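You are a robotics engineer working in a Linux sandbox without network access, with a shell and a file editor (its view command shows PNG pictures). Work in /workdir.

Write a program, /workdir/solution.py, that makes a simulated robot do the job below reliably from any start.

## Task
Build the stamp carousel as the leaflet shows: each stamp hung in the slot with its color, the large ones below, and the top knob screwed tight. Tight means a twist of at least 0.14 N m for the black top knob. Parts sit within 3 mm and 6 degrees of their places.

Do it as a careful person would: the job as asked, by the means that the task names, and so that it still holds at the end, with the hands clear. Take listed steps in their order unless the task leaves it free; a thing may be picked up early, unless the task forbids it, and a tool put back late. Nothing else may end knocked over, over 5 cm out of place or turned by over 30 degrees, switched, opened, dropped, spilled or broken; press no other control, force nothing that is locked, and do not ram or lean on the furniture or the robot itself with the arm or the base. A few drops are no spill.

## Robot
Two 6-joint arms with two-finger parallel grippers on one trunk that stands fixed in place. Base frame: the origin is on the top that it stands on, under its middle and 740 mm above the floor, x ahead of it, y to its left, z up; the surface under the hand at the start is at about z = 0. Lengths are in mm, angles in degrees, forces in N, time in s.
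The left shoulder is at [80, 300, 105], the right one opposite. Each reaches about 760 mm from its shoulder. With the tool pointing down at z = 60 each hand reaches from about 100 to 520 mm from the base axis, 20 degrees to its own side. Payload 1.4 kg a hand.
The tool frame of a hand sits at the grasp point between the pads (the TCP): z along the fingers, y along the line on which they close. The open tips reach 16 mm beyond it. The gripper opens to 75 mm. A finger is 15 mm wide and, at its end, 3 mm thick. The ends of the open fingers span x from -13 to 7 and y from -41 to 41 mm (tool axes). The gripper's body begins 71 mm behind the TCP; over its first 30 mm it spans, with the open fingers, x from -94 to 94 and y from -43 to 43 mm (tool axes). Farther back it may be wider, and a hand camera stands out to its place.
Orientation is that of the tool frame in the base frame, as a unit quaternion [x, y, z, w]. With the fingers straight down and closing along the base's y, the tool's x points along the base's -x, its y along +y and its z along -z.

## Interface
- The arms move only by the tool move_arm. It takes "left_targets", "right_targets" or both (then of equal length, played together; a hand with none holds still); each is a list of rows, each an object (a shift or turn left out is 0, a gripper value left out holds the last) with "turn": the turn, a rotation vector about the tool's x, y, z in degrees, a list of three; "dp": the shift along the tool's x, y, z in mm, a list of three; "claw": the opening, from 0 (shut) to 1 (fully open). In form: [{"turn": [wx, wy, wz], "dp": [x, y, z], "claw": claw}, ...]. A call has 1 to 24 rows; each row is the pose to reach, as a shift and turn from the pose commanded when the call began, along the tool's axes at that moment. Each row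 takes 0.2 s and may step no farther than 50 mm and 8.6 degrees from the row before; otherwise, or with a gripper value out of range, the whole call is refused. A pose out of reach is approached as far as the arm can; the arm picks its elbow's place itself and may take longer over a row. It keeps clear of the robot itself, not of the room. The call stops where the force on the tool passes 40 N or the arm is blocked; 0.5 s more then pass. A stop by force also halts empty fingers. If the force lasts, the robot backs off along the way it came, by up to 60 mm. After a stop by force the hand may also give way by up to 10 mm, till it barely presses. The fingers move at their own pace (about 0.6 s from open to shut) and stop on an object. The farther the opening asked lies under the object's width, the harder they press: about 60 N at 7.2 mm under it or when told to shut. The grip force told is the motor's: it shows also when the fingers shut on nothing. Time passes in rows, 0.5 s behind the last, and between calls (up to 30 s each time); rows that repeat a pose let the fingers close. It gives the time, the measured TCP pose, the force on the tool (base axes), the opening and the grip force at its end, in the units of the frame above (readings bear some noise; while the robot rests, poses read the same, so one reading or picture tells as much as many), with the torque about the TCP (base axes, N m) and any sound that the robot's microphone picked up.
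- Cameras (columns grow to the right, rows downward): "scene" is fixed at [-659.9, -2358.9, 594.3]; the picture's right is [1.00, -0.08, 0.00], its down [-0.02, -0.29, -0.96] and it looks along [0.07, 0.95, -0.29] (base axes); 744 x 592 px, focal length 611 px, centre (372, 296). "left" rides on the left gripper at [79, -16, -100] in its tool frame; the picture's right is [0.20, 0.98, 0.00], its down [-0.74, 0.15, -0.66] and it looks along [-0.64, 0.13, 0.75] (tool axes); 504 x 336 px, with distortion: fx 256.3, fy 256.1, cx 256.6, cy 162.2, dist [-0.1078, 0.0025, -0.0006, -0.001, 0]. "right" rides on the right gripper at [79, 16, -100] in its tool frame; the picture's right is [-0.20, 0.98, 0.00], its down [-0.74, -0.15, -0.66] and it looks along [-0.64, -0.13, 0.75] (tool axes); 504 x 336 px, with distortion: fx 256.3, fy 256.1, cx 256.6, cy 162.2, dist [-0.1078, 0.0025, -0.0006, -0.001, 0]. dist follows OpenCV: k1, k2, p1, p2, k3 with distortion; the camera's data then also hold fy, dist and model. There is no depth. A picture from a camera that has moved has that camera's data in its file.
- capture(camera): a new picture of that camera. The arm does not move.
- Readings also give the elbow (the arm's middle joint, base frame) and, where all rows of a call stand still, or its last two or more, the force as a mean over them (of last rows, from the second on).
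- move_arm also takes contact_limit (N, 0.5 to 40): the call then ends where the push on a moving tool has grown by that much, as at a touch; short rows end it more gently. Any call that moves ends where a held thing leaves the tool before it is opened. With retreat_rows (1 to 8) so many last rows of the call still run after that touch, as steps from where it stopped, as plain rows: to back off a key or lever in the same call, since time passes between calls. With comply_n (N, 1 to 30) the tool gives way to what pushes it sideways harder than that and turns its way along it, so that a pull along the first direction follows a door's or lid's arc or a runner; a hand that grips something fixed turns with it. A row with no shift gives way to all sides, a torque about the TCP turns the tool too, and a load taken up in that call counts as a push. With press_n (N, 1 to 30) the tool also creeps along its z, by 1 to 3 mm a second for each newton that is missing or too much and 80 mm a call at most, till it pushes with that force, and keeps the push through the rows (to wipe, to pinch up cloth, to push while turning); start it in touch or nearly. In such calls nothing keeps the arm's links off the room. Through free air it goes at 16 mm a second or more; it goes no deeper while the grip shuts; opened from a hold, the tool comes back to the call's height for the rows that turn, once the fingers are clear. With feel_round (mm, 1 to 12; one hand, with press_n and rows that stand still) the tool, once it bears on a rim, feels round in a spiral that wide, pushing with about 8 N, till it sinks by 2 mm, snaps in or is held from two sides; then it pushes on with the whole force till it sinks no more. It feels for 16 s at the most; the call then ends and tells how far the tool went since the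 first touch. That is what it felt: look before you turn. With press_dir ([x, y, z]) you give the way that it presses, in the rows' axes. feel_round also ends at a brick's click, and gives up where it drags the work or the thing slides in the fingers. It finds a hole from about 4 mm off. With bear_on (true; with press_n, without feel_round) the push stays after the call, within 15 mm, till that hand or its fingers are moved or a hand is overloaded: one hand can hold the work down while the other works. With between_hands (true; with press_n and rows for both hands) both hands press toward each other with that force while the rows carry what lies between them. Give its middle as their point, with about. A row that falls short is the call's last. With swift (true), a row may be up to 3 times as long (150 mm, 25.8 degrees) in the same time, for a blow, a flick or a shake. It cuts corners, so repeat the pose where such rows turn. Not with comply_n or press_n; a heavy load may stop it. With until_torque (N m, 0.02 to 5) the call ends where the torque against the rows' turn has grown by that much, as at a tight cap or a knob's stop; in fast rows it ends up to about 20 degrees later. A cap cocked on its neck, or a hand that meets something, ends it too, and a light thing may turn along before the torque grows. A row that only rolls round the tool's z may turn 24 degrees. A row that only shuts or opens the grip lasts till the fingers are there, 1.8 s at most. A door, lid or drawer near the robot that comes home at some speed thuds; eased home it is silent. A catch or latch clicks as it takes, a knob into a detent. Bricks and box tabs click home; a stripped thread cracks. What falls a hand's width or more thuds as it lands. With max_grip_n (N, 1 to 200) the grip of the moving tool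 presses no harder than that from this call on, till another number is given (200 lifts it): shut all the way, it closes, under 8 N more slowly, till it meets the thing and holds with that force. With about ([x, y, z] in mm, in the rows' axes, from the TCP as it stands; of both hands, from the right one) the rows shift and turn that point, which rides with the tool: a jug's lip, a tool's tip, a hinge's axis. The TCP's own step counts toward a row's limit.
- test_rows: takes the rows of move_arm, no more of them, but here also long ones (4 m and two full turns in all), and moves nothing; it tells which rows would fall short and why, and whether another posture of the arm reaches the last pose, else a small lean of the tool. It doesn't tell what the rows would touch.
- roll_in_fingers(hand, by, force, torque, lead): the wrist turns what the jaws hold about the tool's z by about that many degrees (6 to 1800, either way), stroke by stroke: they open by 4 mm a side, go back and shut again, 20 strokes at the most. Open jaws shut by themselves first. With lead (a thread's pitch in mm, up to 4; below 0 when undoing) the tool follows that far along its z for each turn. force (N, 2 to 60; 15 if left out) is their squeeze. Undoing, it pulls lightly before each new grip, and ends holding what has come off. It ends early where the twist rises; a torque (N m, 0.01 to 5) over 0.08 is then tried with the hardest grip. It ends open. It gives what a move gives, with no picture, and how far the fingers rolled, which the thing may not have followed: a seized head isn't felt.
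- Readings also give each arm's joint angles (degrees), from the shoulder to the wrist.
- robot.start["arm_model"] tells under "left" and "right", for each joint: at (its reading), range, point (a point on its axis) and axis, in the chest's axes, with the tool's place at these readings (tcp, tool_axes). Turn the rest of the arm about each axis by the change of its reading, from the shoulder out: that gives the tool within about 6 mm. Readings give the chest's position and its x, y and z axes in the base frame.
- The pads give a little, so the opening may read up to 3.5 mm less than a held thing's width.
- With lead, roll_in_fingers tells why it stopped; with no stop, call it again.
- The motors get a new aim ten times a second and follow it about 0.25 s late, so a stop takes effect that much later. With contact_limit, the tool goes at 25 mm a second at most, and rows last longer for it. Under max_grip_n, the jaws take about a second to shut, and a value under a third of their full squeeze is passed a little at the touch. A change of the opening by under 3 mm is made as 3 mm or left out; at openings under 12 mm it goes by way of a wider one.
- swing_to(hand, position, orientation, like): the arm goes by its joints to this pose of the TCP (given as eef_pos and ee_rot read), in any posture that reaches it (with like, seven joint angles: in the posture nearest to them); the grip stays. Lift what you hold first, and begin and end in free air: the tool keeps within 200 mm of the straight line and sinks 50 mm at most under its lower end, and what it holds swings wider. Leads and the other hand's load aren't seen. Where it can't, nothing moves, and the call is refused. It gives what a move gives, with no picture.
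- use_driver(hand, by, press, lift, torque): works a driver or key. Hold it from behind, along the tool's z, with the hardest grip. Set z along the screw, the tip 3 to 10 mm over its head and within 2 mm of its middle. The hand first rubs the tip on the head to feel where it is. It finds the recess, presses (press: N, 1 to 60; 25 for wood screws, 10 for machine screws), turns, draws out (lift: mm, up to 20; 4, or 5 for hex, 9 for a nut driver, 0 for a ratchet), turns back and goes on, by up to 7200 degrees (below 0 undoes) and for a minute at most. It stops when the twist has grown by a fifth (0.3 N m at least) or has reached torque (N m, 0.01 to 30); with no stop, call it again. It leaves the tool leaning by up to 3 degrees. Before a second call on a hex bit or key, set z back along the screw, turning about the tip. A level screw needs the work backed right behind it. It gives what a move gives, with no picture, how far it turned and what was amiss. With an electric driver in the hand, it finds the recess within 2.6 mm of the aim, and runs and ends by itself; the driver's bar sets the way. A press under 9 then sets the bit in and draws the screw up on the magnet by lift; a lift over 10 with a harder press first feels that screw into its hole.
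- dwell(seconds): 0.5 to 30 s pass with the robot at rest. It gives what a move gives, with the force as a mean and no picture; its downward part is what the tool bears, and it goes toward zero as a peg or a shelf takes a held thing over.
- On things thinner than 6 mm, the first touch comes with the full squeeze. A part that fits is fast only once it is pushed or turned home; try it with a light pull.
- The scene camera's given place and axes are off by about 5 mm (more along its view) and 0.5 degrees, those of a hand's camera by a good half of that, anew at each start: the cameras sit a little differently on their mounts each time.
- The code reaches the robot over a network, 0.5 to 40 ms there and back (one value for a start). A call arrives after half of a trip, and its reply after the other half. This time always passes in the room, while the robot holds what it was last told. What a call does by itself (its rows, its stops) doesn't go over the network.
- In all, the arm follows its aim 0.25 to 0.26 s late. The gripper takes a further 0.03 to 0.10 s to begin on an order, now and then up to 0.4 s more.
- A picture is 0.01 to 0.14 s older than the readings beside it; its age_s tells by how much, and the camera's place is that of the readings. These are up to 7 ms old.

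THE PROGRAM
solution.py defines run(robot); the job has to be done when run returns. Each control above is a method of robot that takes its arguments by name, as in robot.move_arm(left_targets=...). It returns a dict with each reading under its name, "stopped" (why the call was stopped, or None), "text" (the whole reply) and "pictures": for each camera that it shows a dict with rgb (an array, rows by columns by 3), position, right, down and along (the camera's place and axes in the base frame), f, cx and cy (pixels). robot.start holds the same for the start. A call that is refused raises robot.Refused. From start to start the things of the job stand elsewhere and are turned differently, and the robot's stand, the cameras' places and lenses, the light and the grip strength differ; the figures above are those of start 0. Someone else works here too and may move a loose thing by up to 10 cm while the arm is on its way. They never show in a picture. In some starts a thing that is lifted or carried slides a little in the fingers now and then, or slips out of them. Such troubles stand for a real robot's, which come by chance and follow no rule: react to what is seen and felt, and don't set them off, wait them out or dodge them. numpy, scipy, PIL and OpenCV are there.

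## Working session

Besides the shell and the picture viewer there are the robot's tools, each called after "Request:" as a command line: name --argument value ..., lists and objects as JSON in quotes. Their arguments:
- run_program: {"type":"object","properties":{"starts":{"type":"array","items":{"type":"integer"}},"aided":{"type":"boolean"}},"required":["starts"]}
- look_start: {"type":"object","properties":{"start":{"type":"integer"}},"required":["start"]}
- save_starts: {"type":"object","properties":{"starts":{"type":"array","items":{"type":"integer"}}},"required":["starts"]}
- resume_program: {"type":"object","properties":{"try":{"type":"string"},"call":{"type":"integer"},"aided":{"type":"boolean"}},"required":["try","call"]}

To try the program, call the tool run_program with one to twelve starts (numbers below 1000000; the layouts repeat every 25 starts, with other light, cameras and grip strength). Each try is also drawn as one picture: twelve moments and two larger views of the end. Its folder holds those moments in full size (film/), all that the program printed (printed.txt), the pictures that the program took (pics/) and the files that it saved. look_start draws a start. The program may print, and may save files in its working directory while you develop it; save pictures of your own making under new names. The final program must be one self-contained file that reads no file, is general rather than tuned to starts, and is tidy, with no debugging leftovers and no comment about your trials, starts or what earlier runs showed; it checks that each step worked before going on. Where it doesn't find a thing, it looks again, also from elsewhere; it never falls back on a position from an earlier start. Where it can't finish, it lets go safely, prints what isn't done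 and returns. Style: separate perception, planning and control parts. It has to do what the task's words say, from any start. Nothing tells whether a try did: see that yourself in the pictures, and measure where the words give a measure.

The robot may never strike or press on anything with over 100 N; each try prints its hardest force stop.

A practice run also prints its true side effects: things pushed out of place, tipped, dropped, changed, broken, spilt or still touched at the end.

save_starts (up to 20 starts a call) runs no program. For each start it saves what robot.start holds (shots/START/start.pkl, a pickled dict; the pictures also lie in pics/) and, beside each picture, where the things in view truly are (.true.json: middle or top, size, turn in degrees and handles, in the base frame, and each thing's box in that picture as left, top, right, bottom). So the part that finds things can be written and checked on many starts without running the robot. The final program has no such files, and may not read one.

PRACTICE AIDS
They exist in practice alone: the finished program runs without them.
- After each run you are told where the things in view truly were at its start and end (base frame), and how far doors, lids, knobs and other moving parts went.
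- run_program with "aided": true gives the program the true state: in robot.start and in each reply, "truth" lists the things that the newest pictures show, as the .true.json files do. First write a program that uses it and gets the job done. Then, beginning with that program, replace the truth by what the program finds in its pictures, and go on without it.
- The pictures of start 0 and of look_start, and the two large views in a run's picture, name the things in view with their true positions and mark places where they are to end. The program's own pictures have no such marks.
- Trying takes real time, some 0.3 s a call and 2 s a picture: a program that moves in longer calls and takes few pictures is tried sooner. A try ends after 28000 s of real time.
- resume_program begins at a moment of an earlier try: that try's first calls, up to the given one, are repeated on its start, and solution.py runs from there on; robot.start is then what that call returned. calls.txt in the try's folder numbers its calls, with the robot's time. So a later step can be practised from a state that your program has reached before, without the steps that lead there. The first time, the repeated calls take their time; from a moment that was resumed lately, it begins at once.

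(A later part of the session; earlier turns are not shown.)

```bash
cd /workdir && sed -n 1,330p src/h_plan.py
```

```text
# ======================================================================================
# Planning: which hand takes which part, how, and where it takes it
# ======================================================================================

class Trouble(Exception):
    """A step did not work; the caller may try again."""


def raised(tools, height, floor, opening=0.0):
    """The tools raised by this height, or by more if their fingertips would not clear the floor."""
    lowest = apply(tools, np.vstack(finger_hulls(opening)))[..., 2].min(-1)
    return shifted(tools, np.maximum(height, floor + 1.5 - lowest)[..., None] * UP)


@dataclass
class Grip:
    """How a kind of part is held. The point pad of the tool meets its axis at that height, with the
    fingertips above floor. Then its width, the squeeze (N) and its weight (kg)."""
    pad: tuple
    height: float
    floor: float
    width: float
    force: float
    weight: float

    @property
    def opening(self):
        return self.width + 21

    @property
    def narrow_opening(self):
        return self.width + 13

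    @property
    def grasps(self):
        """The tool in the part's frame, for each of the headings and tilts."""
        tools = tool_pose(np.zeros(3), HEADINGS[:, None], TILTS) @ frame(position=np.negative(self.pad))
        return raised(tools, self.height, self.floor)


GRIPS = {"large stamp": Grip((1, 0, 9), 55, 44.6, 21.6, 20, 0.015),
         "small stamp": Grip((1, 0, 9), 49, 38.6, 17.6, 20, 0.01),
         "long sleeve": Grip((0, 0, 6), 54, 0, 20.5, 25, 0.015),
         "short sleeve": Grip((0, 0, 6), 32, 0, 20.5, 25, 0.01),
         "large wheel": Grip((0, 0, 7), 22, PLATE_TOP, 22, 40, 0.07),
         "small wheel": Grip((0, 0, 7), 22, PLATE_TOP, 22, 40, 0.05),
         "collar": Grip((3, 0, 13), 5, 0, 25.2, 25, 0.037),
         "knob": Grip((0, 0, 1), 21, 0, 28.3, 40, 0.02)}
HEADINGS = np.arange(0, 360, 10.0)
TILTS = np.array([-45, -30, -15, 0, 12, 25, 33, 40, 46, 52, 60.0])
SIDE_TILTS = np.array([-42, -38, -34, -30, -15, 0, 15, 28, 33, 38, 42.0])
SKEWS, LEANS = (0, -12, 12, -24, 24), (0, -9, 9, -17, 17)
HANDY_TILTS = np.where((TILTS >= 0) & (TILTS < 45), ((TILTS - 25) / 18) ** 2, np.inf)
# Straight ways up from the table: their slant, their rise and their cost.
WAYS = ((0, 74, 0), (-0.6, 74, 0.6), (0.6, 74, 0.6), (-1.3, 74, 1.3), (0.6, 32, 2), (-0.6, 32, 2), (1.8, 24, 2.5))
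DOWN_AND_UP = abs(np.linspace(-1, 1, 9))
# At its slot, a stamp is led from that far out and up (hover) by the mouth to over the end.
SLOT_HOVER, SLOT_MOUTH, SLOT_END = (56, 40), 37.0, (-0.8, 4)
# A stamp that leads the wheel round bears on it lightly, so that the others do not rattle.
SLOT_LEAD = (3, -2)
ROUTE_FLOOR, POST_HOVER, TURN_STEP = 64.0, POST_TOP + 14, 15
CAROUSEL_RADIUS, NEIGHBOURHOOD = 96.0, 140.0
PUSH_LENGTH, PUSH_OPENING, PUSH_TILTS = 80.0, 14.0, (10, 22, 34, 44, 54, 62)
FINISHED = [turned("", (88, 40), (88, 107)).points, turned("", (71, 120), (71, 182)).points]


def side_grasps(kind, rest, skews=(0,), leans=(0,)):
    """The tool in the frame of a part that has toppled: its middle, and nothing wider, is between the
    fingertips. The jaws may be skewed about the vertical and lean about the part's length."""
    shape, grip, pad = SHAPES[kind], GRIPS[kind], np.array([1, 0, 11])
    headings, middle = np.arange(0, 360, 180 if lean_of(rest) < 135 else 45), apply(rest, [shape.middle * UP])[0, 2]
    tools = tool_pose(np.zeros(3), headings[:, None], SIDE_TILTS).reshape(-1, 1, 1, 4, 4) @ frame(position=-pad)
    tools = frame(rot(2, np.reshape(skews, (-1, 1))) @ rot(0, leans)) @ tools
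    tools = raised(tools.reshape(-1, 4, 4), middle, 0, grip.opening)
    x, y, z = np.moveaxis(apply(inverse(tools) @ rest, shape.cloud), -1, 0)
    inside = (z < FINGER[-1, 0]) & (x < FINGER_EDGE) & (x > np.interp(z, FINGER[:, 0], FINGER[:, 1]))
    sound = (np.max(abs(y) * inside, 1) < grip.width / 2 + 4.5) & (apply(tools, [pad])[:, 0, 2] < middle + 4)
    return inverse(rest) @ tools[sound]


def spun(grasps, rest=np.eye(4)):
    """A row of these grasps for each heading to which a part that rests in this way may be turned."""
    return inverse(rest) @ standing(0, 0, 0, HEADINGS[:, None]) @ rest @ grasps


def first_row(costs):
    return np.where(HEADINGS[:, None] == 0, costs, np.inf)


def lifted(tools, slant, rise):
    """The tools risen, and moved along the gap between their jaws by slant for each mm of that."""
    along = unit(np.cross(tools[..., :3, 1], UP))
    return shifted(tools, np.asarray(rise)[..., None] * (UP + slant * along))


def aimed_tools(point, headings, tilts, distances):
    """The tool pointing at a point from each of these headings, tilts and distances."""
    tools = tool_pose(point, np.reshape(headings, (-1, 1, 1)), np.reshape(tilts, (-1, 1)))
    return (tools @ standing(0, 0, np.negative(distances))).reshape(-1, 4, 4)


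def hover_over(part):
    """The rise from the table at which the fingertips pass over a part."""
    return (np.concatenate(part.hulls)[:, 2].max() + 12) * UP


def neck_play(wheel):
    """How far a stamp is raised in its slot for the plate to be in the middle of its neck."""
    return (STAMPS[CARRIES[wheel]][3] - FLARE_TOP - PLATE_TOP) / 2


@dataclass
class Step:
    """One thing to do with a part: to "take" or "push" it, to bring it to the "table", the "post" or its
    "slot", or to "turn" the wheel by it. pose is where it is or is to go, way one of WAYS."""
    cost: float
    action: str = ""
    hand: str = ""
    part: Part = None
    grasp: np.ndarray = None
    pose: np.ndarray = None
    way: int = 0
    angle: float = 0.0


def cheapest(steps):
    return min(steps, key=lambda step: step.cost, default=Step(np.inf))


def least(costs):
    return np.unravel_index(np.argmin(costs), costs.shape)


@dataclass
class Hold:
    """The ways in which a hand can take a part; or how it holds it, turned to each heading."""
    hand: str
    part: Part
    grasps: np.ndarray
    costs: np.ndarray
    ways: np.ndarray = None

    def step(self, later, action, **where):
        """The first step of the best way, given what each grasp will cost later on."""
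        index = least(self.costs + later)
        cost = (self.costs + later)[index]
        if self.ways is None:
            return Step(cost, action, self.hand, self.part, self.grasps[0, 0], **where)
        return Step(cost, "take", self.hand, self.part, self.grasps[index], self.part.pose, self.ways[index])


class Planner:
    """Chooses steps by their costs, which grow as a pose gets cramped or awkward."""

    SWITCH, REPEAT, TURN, BLIND, OBLIQUE, RELAY, PUSH = 0.4, 1.2, 1.5, 2.0, 2.0, 4.5, 8.0

    def __init__(self, scene, arms):
        self.scene, self.arms = scene, arms
        self.first_spread = [arm.pose[1, 3] for arm in arms.values()]
        self.shunned, self.last, self.wanted = [], (None, None), None

    @property
    def hands(self):
        return [hand for hand, arm in self.arms.items() if self.scene.map.knows(arm.model)]

    @property
    def bench(self):
        if not self.scene.one("foot"):
            spread = self.first_spread + [part.pose[1, 3] for part in self.scene.parts]
            return Bench((min(spread) - 140, max(spread) + 140))
        x, y = self.scene.pose[:2, 3]
        return Bench((y - 900, y + 635), x + 210, y + 265, y + OTHER_WORK)

    def space(self, hand, ignore=(), more=(), floor=0.0, other_joints=None):
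        """The room of a hand among the parts, the robot's own pieces and more hulls."""
        other = self.arms[OTHER[hand]]
        points, tool = other.model.links(parked(other.hand) if other_joints is None else other_joints)
        foot = np.vstack([apply(arm_base(other.hand), box([0], (-60, 0, 60), [34])), np.linspace(*points[:2], 5)[:2]])
        body = np.vstack([balls(foot, 50), arm_balls(points),
                          balls(apply(tool, [[-44, 0, -90], [-10, 0, -20], [87, 0, -110]]), 60)])
        columns = [(x, y, radius, z - radius, z + radius) for x, y, z, radius in body]
        hulls = [hull for part in self.scene.parts if part not in ignore and not part.lost for hull in part.hulls]
        return Space(self.arms[hand].model, columns + [column(hull) for hull in [*hulls, *more]], self.bench, floor)

    def shun(self):
        """Makes the pose that a hand last went to costly, so that the next try is a different one."""
        self.shunned.append(self.last)

    def penalties(self, hand, tools):
        added = np.zeros(tools.shape[:-2])
        for pose in (pose for which, pose in self.shunned if which == hand):
            near = np.linalg.norm(tools[..., :2, 3] - pose[:2, 3], axis=-1) < 70
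            added += 1.5 * near * (np.sum(tools[..., :3, :3] * pose[:3, :3], (-1, -2)) > 1 + 2 * np.cos(22 * RAD))
        return added

    def table_costs(self, hand, part, pose, grasps, built=False, without=None):
        """The cost of each grasp for taking a part at this pose or leaving it there, and the number
        of its way up. With built, the carousel counts as finished."""
        space = self.space(hand, [part, without], [apply(self.scene.pose, hull) for hull in FINISHED] * built)
        opening, tools, load = GRIPS[part.kind].opening, pose @ grasps, apply(pose, part.shape.cloud)
        space.bench.other_work = min(space.bench.other_work, load[:, 1].min() - 25)
        level = abs(tools[..., 2, 1]) < (0.33 if lean_of(pose) > 45 else 0.15)
        below = np.full(level.shape, np.inf)
        below[level] = space.costs(tools[level][:, None], opening)
        room = min(8, space.around(balls(load[None], 0))[0] - 1)
        costs, ways = np.full(below.shape, np.inf), np.zeros(below.shape, int)
        for number, (slant, rise, extra) in enumerate(WAYS):
            open_ = costs > below + extra + 0.3
            start = tools[open_][:, None]
            poses = lifted(start, slant, rise * np.array([0.3, 0.65, 1]))
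            cost = np.maximum(below[open_], space.costs(poses, opening)) + extra
            cost += self.BLIND * space.model.hides(space.model.joints(poses[:, 1]), load.mean(0))
            carried = load + (poses - start)[..., None, :3, 3]
            cost[space.around(balls(carried.reshape(len(cost), 3 * len(load), 3), 0)) < room] = np.inf
            ways[open_] = np.where(cost < costs[open_], number, ways[open_])
            costs[open_] = np.minimum(cost, costs[open_])
        return costs + self.penalties(hand, tools) + 4 * np.maximum(tools[..., 2, 0], 0) ** 2, ways

    def post_costs(self, hand, part, grasps):
        """The cost of each grasp for putting a part on the post, and the height at which to let go."""
        seat = SEATS[part.kind]
        heights = np.linspace(POST_HOVER, seat, int((POST_HOVER - seat) / 14) + 2)
        tools = (self.scene.pose @ standing(0, 0, heights))[:, None, None] @ grasps
        costs = np.maximum.accumulate(self.space(hand, [part]).costs(tools[..., None, :, :], GRIPS[part.kind].opening))
        costs += np.where((heights < POST_TOP - 40) | (heights == seat), (heights - seat) / 9, np.inf)[:, None, None]
        lowest, costs = heights[costs.argmin(0)], costs.min(0) + self.penalties(hand, tools[0])
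        if part.kind == "knob":
            costs = np.max([np.roll(costs, shift, 0) for shift in range(7)], 0)
        return costs, lowest

    def slot_costs(self, hand, wheel, angle, grasps):
        """The cost of each grasp for hanging a stamp in the slot that points to this heading."""
        kind, slots = wheel.kind, len(wheel.dots)
        shape, turned = SHAPES[CARRIES[kind]], self.scene.pose @ standing(0, 0, SEATS[kind], angle)
        hulls = [apply(turned @ slot_pose(kind, slot * 360 / slots), hull)
                 for slot in (-2, -1, 1, 2) for hull in shape.bulk[::3]]
        hulls += [apply(turned, wheel.shape.bulk[0]), apply(turned, wheel.shape.bulk[1] - 13 * UP)]
        own = [part for part in self.scene.all_of(CARRIES[kind]) if not part.resting]
        space = self.space(hand, [wheel, *own], hulls)
        way = turned @ slot_pose(kind, 0, *np.transpose([SLOT_HOVER, (SLOT_MOUTH, neck_play(kind)), (0, 0), (0, 28)]))
        tools = way @ grasps[..., None, :, :]
        costs = space.costs(tools, GRIPS[CARRIES[kind]].narrow_opening) + self.penalties(hand, tools[..., 2, :, :])
        return costs + self.sight_costs(tools[..., 2, :, :] @ space.model.mount, apply(way[2], [shape.middle * UP])[0])

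    def has_passage(self, hand, wheel, angle, room=7.0):
        """Whether a stamp has this much room to come into the slot that points to this heading."""
        kind, play = wheel.kind, neck_play(wheel.kind)
        own = [part for part in self.scene.all_of(CARRIES[kind]) if not part.resting]
        way = slot_pose(kind, 0, *np.transpose([SLOT_HOVER, (SLOT_MOUTH, play), (24, play), (12, play)]))
        points = apply(self.scene.pose @ standing(0, 0, SEATS[kind], angle) @ way, SHAPES[CARRIES[kind]].cloud)
        return bool(self.space(hand, [wheel, *own]).around(balls(points, 0)).min() > room)

    def sight_costs(self, cameras, head):
        """How badly each camera pose shows a hanging stamp: too flat, too steep, or from behind the post."""
        rays, post = unit(cameras[..., :3, 3] - head), self.scene.pose[:3, 3] - head
        slope = ((np.arcsin(rays[..., 2]) / RAD - 33) / 16) ** 2
        return np.where(slope < 4, slope, np.inf) + 4 * np.clip(1 - abs(wrap(heading(rays) - heading(post))) / 40, 0, 1)

    def holds(self, parts):
        """The one way in which a part is held now, or else the ways to take any of these."""
        for hand, arm in self.arms.items():
            part = self.scene.held_by(arm)
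            if part:
                return [Hold(hand, part, spun(inverse(part.place.offset)), first_row(0))]
        return self.takes(parts)

    def takes(self, parts, **changes):
        holds = []
        for hand, part in itertools.product(self.hands, parts):
            grasps = side_grasps(part.kind, part.place.rest, SKEWS, LEANS) if part.lying else GRIPS[part.kind].grasps
            costs, ways = self.table_costs(hand, part, part.pose, grasps, **changes)
            if part.lying:
                oblique = np.round(abs(grasps[:, 2, 1]) + abs((part.pose @ grasps)[:, 2, 1]), 2)
                best = np.argsort(costs + 10 * oblique + 99 * (oblique > 0))[:24]
                costs += 10 * oblique + self.OBLIQUE * (oblique > 0)
                grasps, costs, ways = spun(grasps[best]), first_row(costs[best]), ways[None, best]
            repeats = sum(np.isclose(grasps[..., 2, 0], grasp[2, 0]) for which, grasp in part.taken if which == hand)
            costs = costs + self.REPEAT * np.maximum(repeats - 1, 0) + self.SWITCH * (hand != self.last[0])
            holds.append(Hold(hand, part, grasps, costs, ways))
        return [hold for hold in holds if hold.costs.min() < np.inf]

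    def free_spots(self, part, hands, lying=False):
        """Places on the table, well apart, where these hands could leave and take the part."""
        post = self.scene.pose[:2, 3]
        spots = table_grid((140, 470), (post[1] - 370, post[1] + 540), 15).reshape(-1, 3)
        areas = [(post, CAROUSEL_RADIUS + 25)] + [(arm.model.base[:2, 3], 90) for arm in self.arms.values()]
        rooms = [np.linalg.norm(spots[:, :2] - centre, axis=1) - radius for centre, radius in areas]
        rooms += [other.distance(spots) - NEIGHBOURHOOD * (other is self.wanted)
                  for other in self.scene.parts if other is not part and other.resting]
        room = np.minimum(np.min(rooms, 0), self.bench.room(*spots.T)) - (55 if lying else part.shape.radius)
        merit = np.where(room > 12, np.minimum(room, 55), -np.inf)
        for hand in hands:
            merit -= 0.2 * np.maximum(abs(np.linalg.norm(spots - self.arms[hand].model.base[:3, 3], axis=1) - 330), 70)
        chosen = []
        while len(chosen) < 7 and merit.max() > -np.inf:
            chosen.append(spots[merit.argmax()])
            merit[np.linalg.norm(spots - chosen[-1], axis=1) < 60] = -np.inf
        return chosen

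    def relay(self, hold, later, rest=np.eye(4)):
        """The best way by a place on the table; later has, for each hand, the cost of each grasp from there."""
        part, lying, steps = hold.part, lean_of(rest) > 45, []
        grasps = spun(side_grasps(part.kind, rest), rest) if lying else GRIPS[part.kind].grasps
        for taker in (hand for hand in later if later[hand].min() < np.inf):
            for spot in self.free_spots(part, {hold.hand, taker}, lying):
                leaving, ways = self.table_costs(hold.hand, part, standing(*spot) @ rest, spun(hold.grasps[0], rest))
                taking = self.table_costs(taker, part, standing(*spot) @ rest, grasps, built=True)[0]
                for shift, yaw in enumerate(HEADINGS):
                    onward = (np.roll(taking, -shift, 0) + later[taker]).min() + self.RELAY
                    steps.append(hold.step(np.roll(leaving, -shift, 0) + onward, "table",
                                           pose=standing(*spot, yaw) @ rest, way=ways[shift, 0]))
        return cheapest(steps)

    def lay_down(self, hold):
        """The best way by a place where a part lies so that it can be taken again and stood up."""
        part, steps = hold.part, []
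        for rest in rests_of(part.kind)[2:]:
            grasps, later = spun(side_grasps(part.kind, rest)), {}
            for hand in self.hands:
                costs = [self.table_costs(hand, part, standing(*spot), grasps)[0] for spot in self.free_spots(part, [hand])]
                later[hand] = first_row(self.RELAY + np.min(costs + [np.full(grasps.shape[:2], np.inf)], (0, 1)))
            steps.append(self.relay(hold, later, rest))
        return cheapest(steps)

    def in_the_way(self, part):
        """Whether the carousel would touch a part, or make it too hard to take."""
        distance = part.distance(self.scene.pose[:3, 3])
        return distance < CAROUSEL_RADIUS or (distance < 2 * CAROUSEL_RADIUS and all(
```

```bash
cd /workdir && sed -n 330,530p src/h_plan.py; cat src/k_control.py
```

```text
        return distance < CAROUSEL_RADIUS or (distance < 2 * CAROUSEL_RADIUS and all(
            hold.costs.min() > 2.7 for hold in self.takes([part], built=True)))

    def clear_away(self, parts):
        """The next step toward standing one of the parts where it is out of the carousel's way."""
        nearest = min(self.hands, key=lambda hand: gap(self.arms[hand].model.base, self.scene.pose)[0])
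        later = {hand: HANDY_TILTS + 2.0 * (hand != nearest) for hand in self.hands}
        holds = self.holds(parts)
        steps = [self.relay(hold, later) for hold in holds]
        if cheapest(steps).cost > 2 * self.RELAY + 1:
            steps += [self.lay_down(hold) for hold in holds if hold.part.lying or hold.ways is None]
        return cheapest(steps)

    def make_way(self, part):
        """The first step toward moving a neighbour that keeps the hands from a part."""
        self.wanted = part
        near = [other for other in self.scene.parts if other.resting and not other.fitted and other is not part
                and part.distance(other.centre) < NEIGHBOURHOOD]
        near.sort(key=lambda other: (not self.takes([part], without=other), part.distance(other.centre)))
        return next((step for other in near if (step := self.clear_away([other])).cost < np.inf), Step(np.inf))

    def taking_cost(self, part, **changes):
        return min((hold.costs.min() for hold in self.takes([part], **changes)), default=np.inf)

    def push_start(self, hand, part, shift):
        """The cost of pushing a part by this shift, and the pose at which the fingertips come down behind it."""
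        points, hover, turn = apply(part.pose, part.shape.cloud), hover_over(part), rot(2, heading(shift))
        middle, places = points.mean(0) * [1, 1, 0], box(np.arange(-58, 0, 7), (-13, 0, 13), [0])
        tips = aimed_tools(middle, HEADINGS[::2], PUSH_TILTS, [FINGER[-1, 0]])[:, None] @ standing(0, 0, 0, HEADINGS[::3])
        starts = shifted(raised(tips.reshape(-1, 1, 4, 4), 0, 1, PUSH_OPENING), places @ turn.T)
        ahead, aside = np.moveaxis((points - middle) @ turn - places[:, None], -1, 0)[:2]
        lead_in = np.where((ahead > 0) & (abs(aside) < 6), ahead, np.inf).min(1)
        costs = 2 * self.penalties(hand, starts) + lead_in / 16 + abs(places[:, 1]) / 6
        touching, clear = self.space(hand, [part]), self.space(hand, [part], points[:, None])
        for space, way in ((touching, [shift / 2]), (touching, [shift, shift + hover]), (clear, [0 * UP, hover / 2, hover])):
            costs[costs < np.inf] += space.costs(shifted(starts[costs < np.inf, None], way), PUSH_OPENING) / 3
        loop = box(np.linspace(0, 1, 6), (0, 1), [0])[:, :2] @ [shift, hover]
        joints = clear.model.joints(shifted(starts[costs < np.inf, None], loop)).reshape(-1, 6)
        rooms = np.nan_to_num(own_room(joints, hand)).reshape(-1, len(loop)).min(1)
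        costs[costs < np.inf] += np.maximum(9 - rooms, 0) ** 2 / 4
        return costs.min(), starts[least(costs)]

    def push(self, part):
        """The best way to push a toppled part on with the fingertips, if it is then much easier to take.
        It may come to lie short of the end of the push, or beyond."""
        points, steps, limit = apply(part.pose, part.shape.cloud), [], self.taking_cost(part) - self.PUSH
        if limit < 0:
            return None
        for hand, shift in itertools.product(self.hands, circle(PUSH_LENGTH, count=12)):
            rooms = self.space(hand, [part]).around(balls(points + np.linspace(0, 1, 5)[:, None, None] * shift, 0))
            if rooms.min() < min(rooms[0], 8) - 1 or points[:, 0].min() + shift[0] < 0:
                continue
            cost, start = self.push_start(hand, part, shift)
            if cost < np.inf:
                short, far = (Part(part.kind, Place(shifted(part.pose, share * shift), part.place.rest))
                              for share in (0.7, 1.4))
                cost += min(self.taking_cost(short, without=part), self.taking_cost(far, without=part) + 8, 20)
                steps.append(Step(cost - rooms[-1] / 10, "push", hand, part, inverse(part.pose) @ start,
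                                  shifted(part.pose, shift)))
        return cheapest(steps) if cheapest(steps).cost < limit else None

    def thread(self, parts):
        """The next step toward putting the one part in this list on the post."""
        part, holds, steps = parts[0], self.holds(parts), []
        for hold in holds:
            costs, heights = self.post_costs(hold.hand, part, hold.grasps)
            best = least(costs)
            steps.append(hold.step(costs.min(0), "post", pose=standing(0, 0, heights[best], HEADINGS[best[0]])))
        if cheapest(steps).cost > self.RELAY + 1:
            later = {hand: self.post_costs(hand, part, GRIPS[part.kind].grasps)[0].min(0) for hand in self.hands}
            steps += [self.relay(hold, later) for hold in holds]
        return cheapest(steps)

    def hang(self, stamps):
        """The next step toward hanging one of these stamps: with the wheel as it stands, after
        turning the wheel, or after standing the stamp elsewhere."""
        wheel, holds = self.scene.wheel_for(stamps[0]), self.holds(stamps)
        usual, count = GRIPS[stamps[0].kind].grasps, 360 // TURN_STEP

        @functools.cache
        def table(hand, notch):
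            angle = yaw_of(wheel.pose) + notch * TURN_STEP
            return self.slot_costs(hand, wheel, angle, usual), 0 if self.has_passage(hand, wheel, angle) else np.inf

        def hanging(hand, stamp, shift):
            return sum(table(hand, (self.notch(wheel, stamp) + shift) % count))

        if holds and holds[0].ways is None:
            hold, angle = holds[0], yaw_of(wheel.pose) + self.notch(wheel, holds[0].part) * TURN_STEP
            steps = [hold.step(self.slot_costs(hold.hand, wheel, angle, hold.grasps), "slot")]
            steps *= self.has_passage(hold.hand, wheel, angle, 4.5)
        else:
            steps = [hold.step(hanging(hold.hand, hold.part, 0), "slot") for hold in holds]
        if cheapest(steps).cost < self.TURN + 1.5:
            return cheapest(steps)
        turns = self.turns(wheel, lambda hand, notch: table(hand, notch % count)[0])
        for hold, (shift, turn) in itertools.product(holds, turns.items()):
            if shift and hold.ways is not None:
                steps.append(replace(turn, cost=turn.cost + (hold.costs + hanging(hold.hand, hold.part, shift)).min()))
        if cheapest(steps).cost > self.RELAY + 2:
            for hold in holds:
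                steps.append(self.relay(hold, {hand: np.min([turn.cost + hanging(hand, hold.part, shift)
                                                             for shift, turn in turns.items()], 0)
                                               for hand in self.hands}))
                if steps[-1].cost < self.RELAY + 4:
                    break
        return cheapest(steps)

    @staticmethod
    def notch(wheel, stamp):
        """The angle of a stamp's slot on the wheel, in steps of turning."""
        return wheel.dots.index(stamp.color) * 360 // len(wheel.dots) // TURN_STEP

    def slot_heading(self, stamp):
        return heading(self.scene.seat_of(stamp)[:3, 3] - self.scene.pose[:3, 3])

    def turns(self, wheel, table):
        """For each number of notches that the wheel can be turned by its stamps: the first step, at the whole cost."""
        count, grasps = 360 // TURN_STEP, GRIPS[CARRIES[wheel.kind]].grasps
        hung = [stamp for stamp in self.scene.all_of(CARRIES[wheel.kind]) if stamp.fitted]
        best, queue = {0: Step(0.0)}, [0]
        while queue:
            shift = queue.pop(0)
            for hand, stamp, sense in itertools.product(self.hands, hung, (-1, 1)):
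                start = self.notch(wheel, stamp) + shift
                costs = table(hand, start)
                for notches in range(sense, 9 * sense, sense):
                    costs = np.maximum(costs, table(hand, start + notches))
                    cost, end = best[shift].cost + self.TURN + 0.5 * costs.min(), (shift + notches) % count
                    if cost < best.get(end, Step(np.inf)).cost - 0.01:
                        best[end] = replace(best[shift], cost=cost) if shift else Step(
                            cost, "turn", hand, stamp, grasps[least(costs)], angle=notches * TURN_STEP)
                        queue.append(end)
        return best

    def reseat(self, stamp):
        """The best way to take hold of a stamp where it hangs."""
        wheel, grasps = self.scene.wheel_for(stamp), GRIPS[stamp.kind].grasps
        tables = {hand: self.slot_costs(hand, wheel, self.slot_heading(stamp), grasps) for hand in self.hands}
        return cheapest(Step(costs.min(), "turn", hand, stamp, grasps[least(costs)]) for hand, costs in tables.items())

    def stroke(self, knob):
        """The best way to turn the knob: the grasp in the post's frame at which a stroke starts, and its angle."""
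        grasps, steps = GRIPS["knob"].grasps, []
        for hand in self.hands:
            tools = self.scene.pose @ standing(0, 0, [SEATS["knob"], POST_HOVER + 12])[None, None] @ grasps[:, :, None]
            costs = self.space(hand, [knob]).costs(tools, GRIPS["knob"].narrow_opening)
            costs += self.penalties(hand, tools[:, :, 0]) + ((TILTS - 36) / 15) ** 2
            for width in range(4, 12):
                worst = np.max([np.roll(costs, shift, 0) for shift in range(width + 1)], 0)
                steps.append(Step(worst.min() - 0.3 * width, "turn", hand, knob, grasps[least(worst)], angle=-10 * width))
        return cheapest(steps)

    def lookout(self, tools, point, room, sight):
        """The best hand and pose of these for a look at a point; sight prices the rays from there to the camera."""
        best = (np.inf, None, None)
        for hand in self.hands:
            model = self.arms[hand].model
            joints = model.joints(tools)
            free = self.space(hand, floor=ROUTE_FLOOR).clearance(joints, SHUT)
            possible = (free > room) & (joint_ease(joints) > 6) & ~model.hides(joints, point)
            costs = np.where(possible, self.penalties(hand, tools), np.inf)
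            costs += sight((tools @ model.mount)[:, :3, 3] - point) + self.SWITCH * (hand != self.last[0])
            costs += np.nan_to_num(abs(joints[:, 4:]) / 160).sum(1)
            best = min(best, (costs.min(), hand, tools[costs.argmin()]), key=lambda option: option[0])
        if best[0] == np.inf:
            raise Trouble("no hand can look there")
        return best[1:]

    def close_look(self, point, facing=None):
        """A hand and the pose of its tool for a close look at the point, if possible along the direction facing."""
        def sight(rays):
            slant = unit(rays)[:, 2] if facing is None else abs(unit(rays) @ facing)
            return abs(np.linalg.norm(rays, axis=1) - 263) / 100 + 3 * abs(slant - 0.8)

        tools = aimed_tools(point, HEADINGS[::2], (-15, 0, 15, 30, 45, 60), (100, 150, 210, 270, 330))
        return self.lookout(tools, point, 18, sight)

    def side_look(self, stamp):
        """A hand and the pose of its tool for a look under the wheel at the block of a hanging stamp."""
        def sight(rays):
            slope = (np.arcsin(unit(rays)[:, 2]) / RAD - 34) / 8
            aside = abs(wrap(heading(rays) - self.slot_heading(stamp))) / 45
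            costs = slope ** 2 + aside ** 2 + np.linalg.norm(rays, axis=1) / 50
            return np.where(aside + 0.5 * np.maximum(slope, 0) < 1.5, costs, np.inf)

        tools = aimed_tools(stamp.centre, HEADINGS, (20, 28, 35, 42, 50), (42, 60, 85))
        return self.lookout(tools, stamp.pose[:3, 3] + 9 * UP, 11, sight)

    def route(self, arm, goal):
        """A clear path of the joints for an arm with what it holds, or None."""
        other, part = self.arms[OTHER[arm.hand]], self.scene.held_by(arm)
        floor = ROUTE_FLOOR if self.scene.one("foot") else POST_TOP + 7
        space = self.space(arm.hand, [part], floor=floor, other_joints=other.joints)
        load = apply(part.place.offset, part.shape.cloud) if part else None
        routes = (find_route(space, arm.joints, goal, arm.opening, load, margin) for margin in (22, 12))
        return next((route for route in routes if route is not None), None)


# ======================================================================================
# Control: moving a soft arm precisely
# ======================================================================================

class Stopped(Trouble):
    """The robot ended a move before its last row."""


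class Friction:
    """How far each joint trails its command, learned from the moves made."""

    USUAL = np.array([[0.42, 0.0, 0.0], [0.38, 0.15, -0.1], [0.45, 0.13, -0.25],
                      [0.95, 0.38, -0.05], [0.9, 0.8, 0.0], [0.7, 0.0, 0.0]])
    FIRMNESS = np.diag([2.0, 40.0, 3.0])
    SOFTNESS = np.array([0.72, 0.72, 0.72, 5.7, 5.7, 5.7])

    def __init__(self):
        self.normal = np.tile(self.FIRMNESS, (6, 1, 1))
        self.moment = self.USUAL @ self.FIRMNESS
        self.terms = self.USUAL.copy()
        self.payload = 0.0

    def band(self, joints):
        """The middle and half the width of the range of commands at which a joint stays put."""
        sag = self.SOFTNESS * gravity_load(joints, 0, self.payload)
        return self.terms[:, 2] - sag, self.terms[:, 0] + self.terms[:, 1] * abs(gravity_load(joints))

    def learn(self, joints, short, sense):
        """Takes in by how much the joints that moved in this sense fell short."""
        causes = np.stack([sense, sense * abs(gravity_load(joints)), np.ones(6)], 1)
        causes *= ((sense != 0) & (abs(short) < 0.7))[:, None]
        self.normal += causes[:, :, None] * causes[:, None]
        self.moment += causes * (np.sum(causes * self.terms, 1) + short)[:, None]
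        self.terms = np.linalg.solve(self.normal, self.moment[..., None])[..., 0]


def paced(path, speed, ease):
    """Rows along a path of joints, about speed mm each; with ease they die down at the end."""
    steps = np.maximum(np.linalg.norm(np.diff(links(path)[1][:, :3, 3], axis=0), axis=1),
                       5 * abs(np.diff(path, axis=0)).max(1))
    length = np.r_[0, np.cumsum(steps + 1e-6)]
    places, step = [0.0], 0.0
    while places[-1] < length[-1]:
        left = length[-1] - places[-1]
        step = min(speed, step + 14, 0.42 * left + 0.25 if ease else 0.6 * left + 5)
        places.append(places[-1] + step)
    return np.stack([np.interp(places[1:], length, joint) for joint in path.T], 1)


class Arm:
    """One arm: its readings, its model and the moves that it can make."""

    ROWS, ROW_SHIFT, ROW_TURN = 24, 48.0, 8.3

    def __init__(self, robot, hand, model):
        self.robot, self.hand, self.model = robot, hand, model
        self.friction = Friction()
        self.claw, self.sense = 1.0, np.zeros(6)
        self._read(robot.start)
        self.command = self.joints.copy()

    def _read(self, reply):
        """Takes the joints from all that tells about them: their own readings and the tool's pose."""
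        angles, side = reply[f"{self.hand}_joint angles"], -SIDES[self.hand]
        joints = np.array([side * angles[0], angles[1], angles[3], angles[4], side * (angles[5] - 90),
                           side * angles[6]])
        told = frame(Rotation.from_quat(reply[f"{self.hand}_ee_rot"]).as_matrix(), reply[f"{self.hand}_eef_pos"])
        misses = to_twist(inverse(arm_base(self.hand) @ links(joints + 0.01 * np.eye(7, 6, -1))[1]) @ told)
        slope = (misses[0] - misses[1:]).T / 0.01
        self.joints = joints + np.linalg.solve(slope.T @ slope + 2.5 * np.eye(6), slope.T @ misses[0])
        self.opening = reply[f"{self.hand}_width"]
        self.torque = reply[f"{self.hand}_wrist_torque"][2]

    @property
    def pose(self):
        return self.model.tool(self.joints, self.sense)

    @property
    def strain(self):
        """Each joint's push as a share of its friction: beyond 1, something holds it back."""
        middle, half = self.friction.band(self.joints)
        return (self.command - self.joints - middle) / half

    @property
    def behind(self):
        """A small level step against the way in which a push from below bends the soft wrist."""
        return self.pose[:3, :3] @ (TOOL_OFFSET + WRIST / 2 * UP) * [-0.01, -0.01, 0]

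    def synchronize(self):
        """Makes the robot's commanded pose a known one, where the arm is."""
        self.command = np.clip(self.joints + self.friction.band(self.joints)[0], JOINT_LOW + 1, JOINT_HIGH - 1)
        pose = arm_base(self.hand) @ links(self.command)[1]
        try:
            self._read(self.robot.swing_to(hand=self.hand, position=pose[:3, 3].tolist(),
                                           orientation=Rotation.from_matrix(pose[:3, :3]).as_quat().tolist()))
        except self.robot.Refused:
            self.command = self.joints.copy()

    def _rows(self, commands):
        steps = to_twist(inverse(links(self.command)[1]) @ links(commands)[1])
        return {f"{self.hand}_targets": [{"dp": step[:3].tolist(), "turn": step[3:].tolist(), "claw": self.claw}
                                         for step in steps]}

    def send(self, commands, **options):
        """Plays these joint commands, a row for each, and more where a step is too long for one."""
        rows = [self.command]
        for command in np.clip(commands, JOINT_LOW + 0.3, JOINT_HIGH - 0.3):
            shift, turn = gap(*links([rows[-1], command])[1])
            count = int(1.05 * max(shift / self.ROW_SHIFT, turn / self.ROW_TURN)) + 1
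            rows.extend(np.linspace(rows[-1], command, count + 1)[1:])
        for end in range(len(rows), 1, -self.ROWS)[::-1]:
            batch = rows[max(end - self.ROWS, 1):end]
            try:
                reply = self.robot.move_arm(**self._rows(batch), **options)
            except self.robot.Refused as refusal:
                raise Stopped(refusal) from None
            self._read(reply)
            self.command = batch[-1]
            hindrance = reply["stopped"] or next((reply[key] for key in reply if "out of reach" in key), None)
            if hindrance:
                self.synchronize()
                raise Stopped(hindrance)

    def _leading(self, rows):
        """Commands that are ahead of these joints by their friction, and the way each pushes at the end."""
        pushes = [np.clip(self.strain, -1, 1)]
        for move in np.diff(rows, axis=0, prepend=[self.joints]):
            pushes.append(np.clip(pushes[-1] + move / 0.2, -1, 1))
            self.sense = np.clip(self.sense + move / 0.2, -1, 1)
        middle, half = self.friction.band(rows)
        return rows + middle + half * pushes[1:], pushes[-1]

    def push_through(self, rows, **options):
        """Plays these joints, a row for each, and keeps pushing at the end."""
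        self.send(self._leading(rows)[0], **options)

    def relax(self):
        self.send([self.joints + self.friction.band(self.joints)[0]])

    def follow(self, path, speed=38.0, end="rest"):
        """Leads the joints along the path.

        It ends at "rest", eased in with the joints relaxed, the same after a "touch" that may
        have held it back, still pushing ("push"), or just "roughly".
        """
        eased = end in ("rest", "touch")
        rows = paced(np.vstack([self.joints, path]), speed, eased)
        slid = abs(rows[-1] - np.vstack([self.joints, rows])[-9:][0]) > 0.7
        commands, push = self._leading(rows)
        if eased:
            commands = np.vstack([commands, commands[-1] - np.outer([0, 0.5, 1], self.friction.band(rows[-1])[1] * push)])
        self.send(commands)
        if end == "rest":
            self.friction.learn(self.joints, rows[-1] - self.joints, np.rint(push) * slid)

    def joints_along(self, poses):
        """The readings at which the tool is at these poses, when it comes there along them."""
        moves = np.diff(self.model.joints(poses), axis=0, prepend=[self.model.joints(self.pose)])
        path = self.model.joints(poses, np.clip(self.sense + np.cumsum(moves, 0) / 0.2, -1, 1))
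        if joint_room(path).min() < 0:
            raise Trouble("out of reach")
        return path

    def assure(self, poses):
        """Makes sure that the robot will let the tool pass these poses, and not halt it near its body."""
        path = self.joints_along(poses)
        middle, half = self.friction.band(path)
        commands = path + middle + half * np.sign(np.diff(path, axis=0, prepend=[self.joints]))
        with suppress(self.robot.Refused):
            if any("fall short" in key for key in self.robot.test_rows(**self._rows(commands))):
                raise Trouble("the hand would come too near the robot's body")

    def slide(self, *poses, speed=10.0, end="rest"):
        """Moves the tool through the poses on straight lines."""
        lines = [between(a, b, np.linspace(0, 1, int(sum(gap(a, b)) / 8) + 2)[1:])
                 for a, b in zip((self.pose,) + poses, poses)]
        self.follow(self.joints_along(np.concatenate(lines)), speed, end)

    def grip(self, opening, force=200):
        self.claw = float(np.clip(opening / FULL_OPENING, 0, 1))
        self.send([self.command], max_grip_n=force)
```

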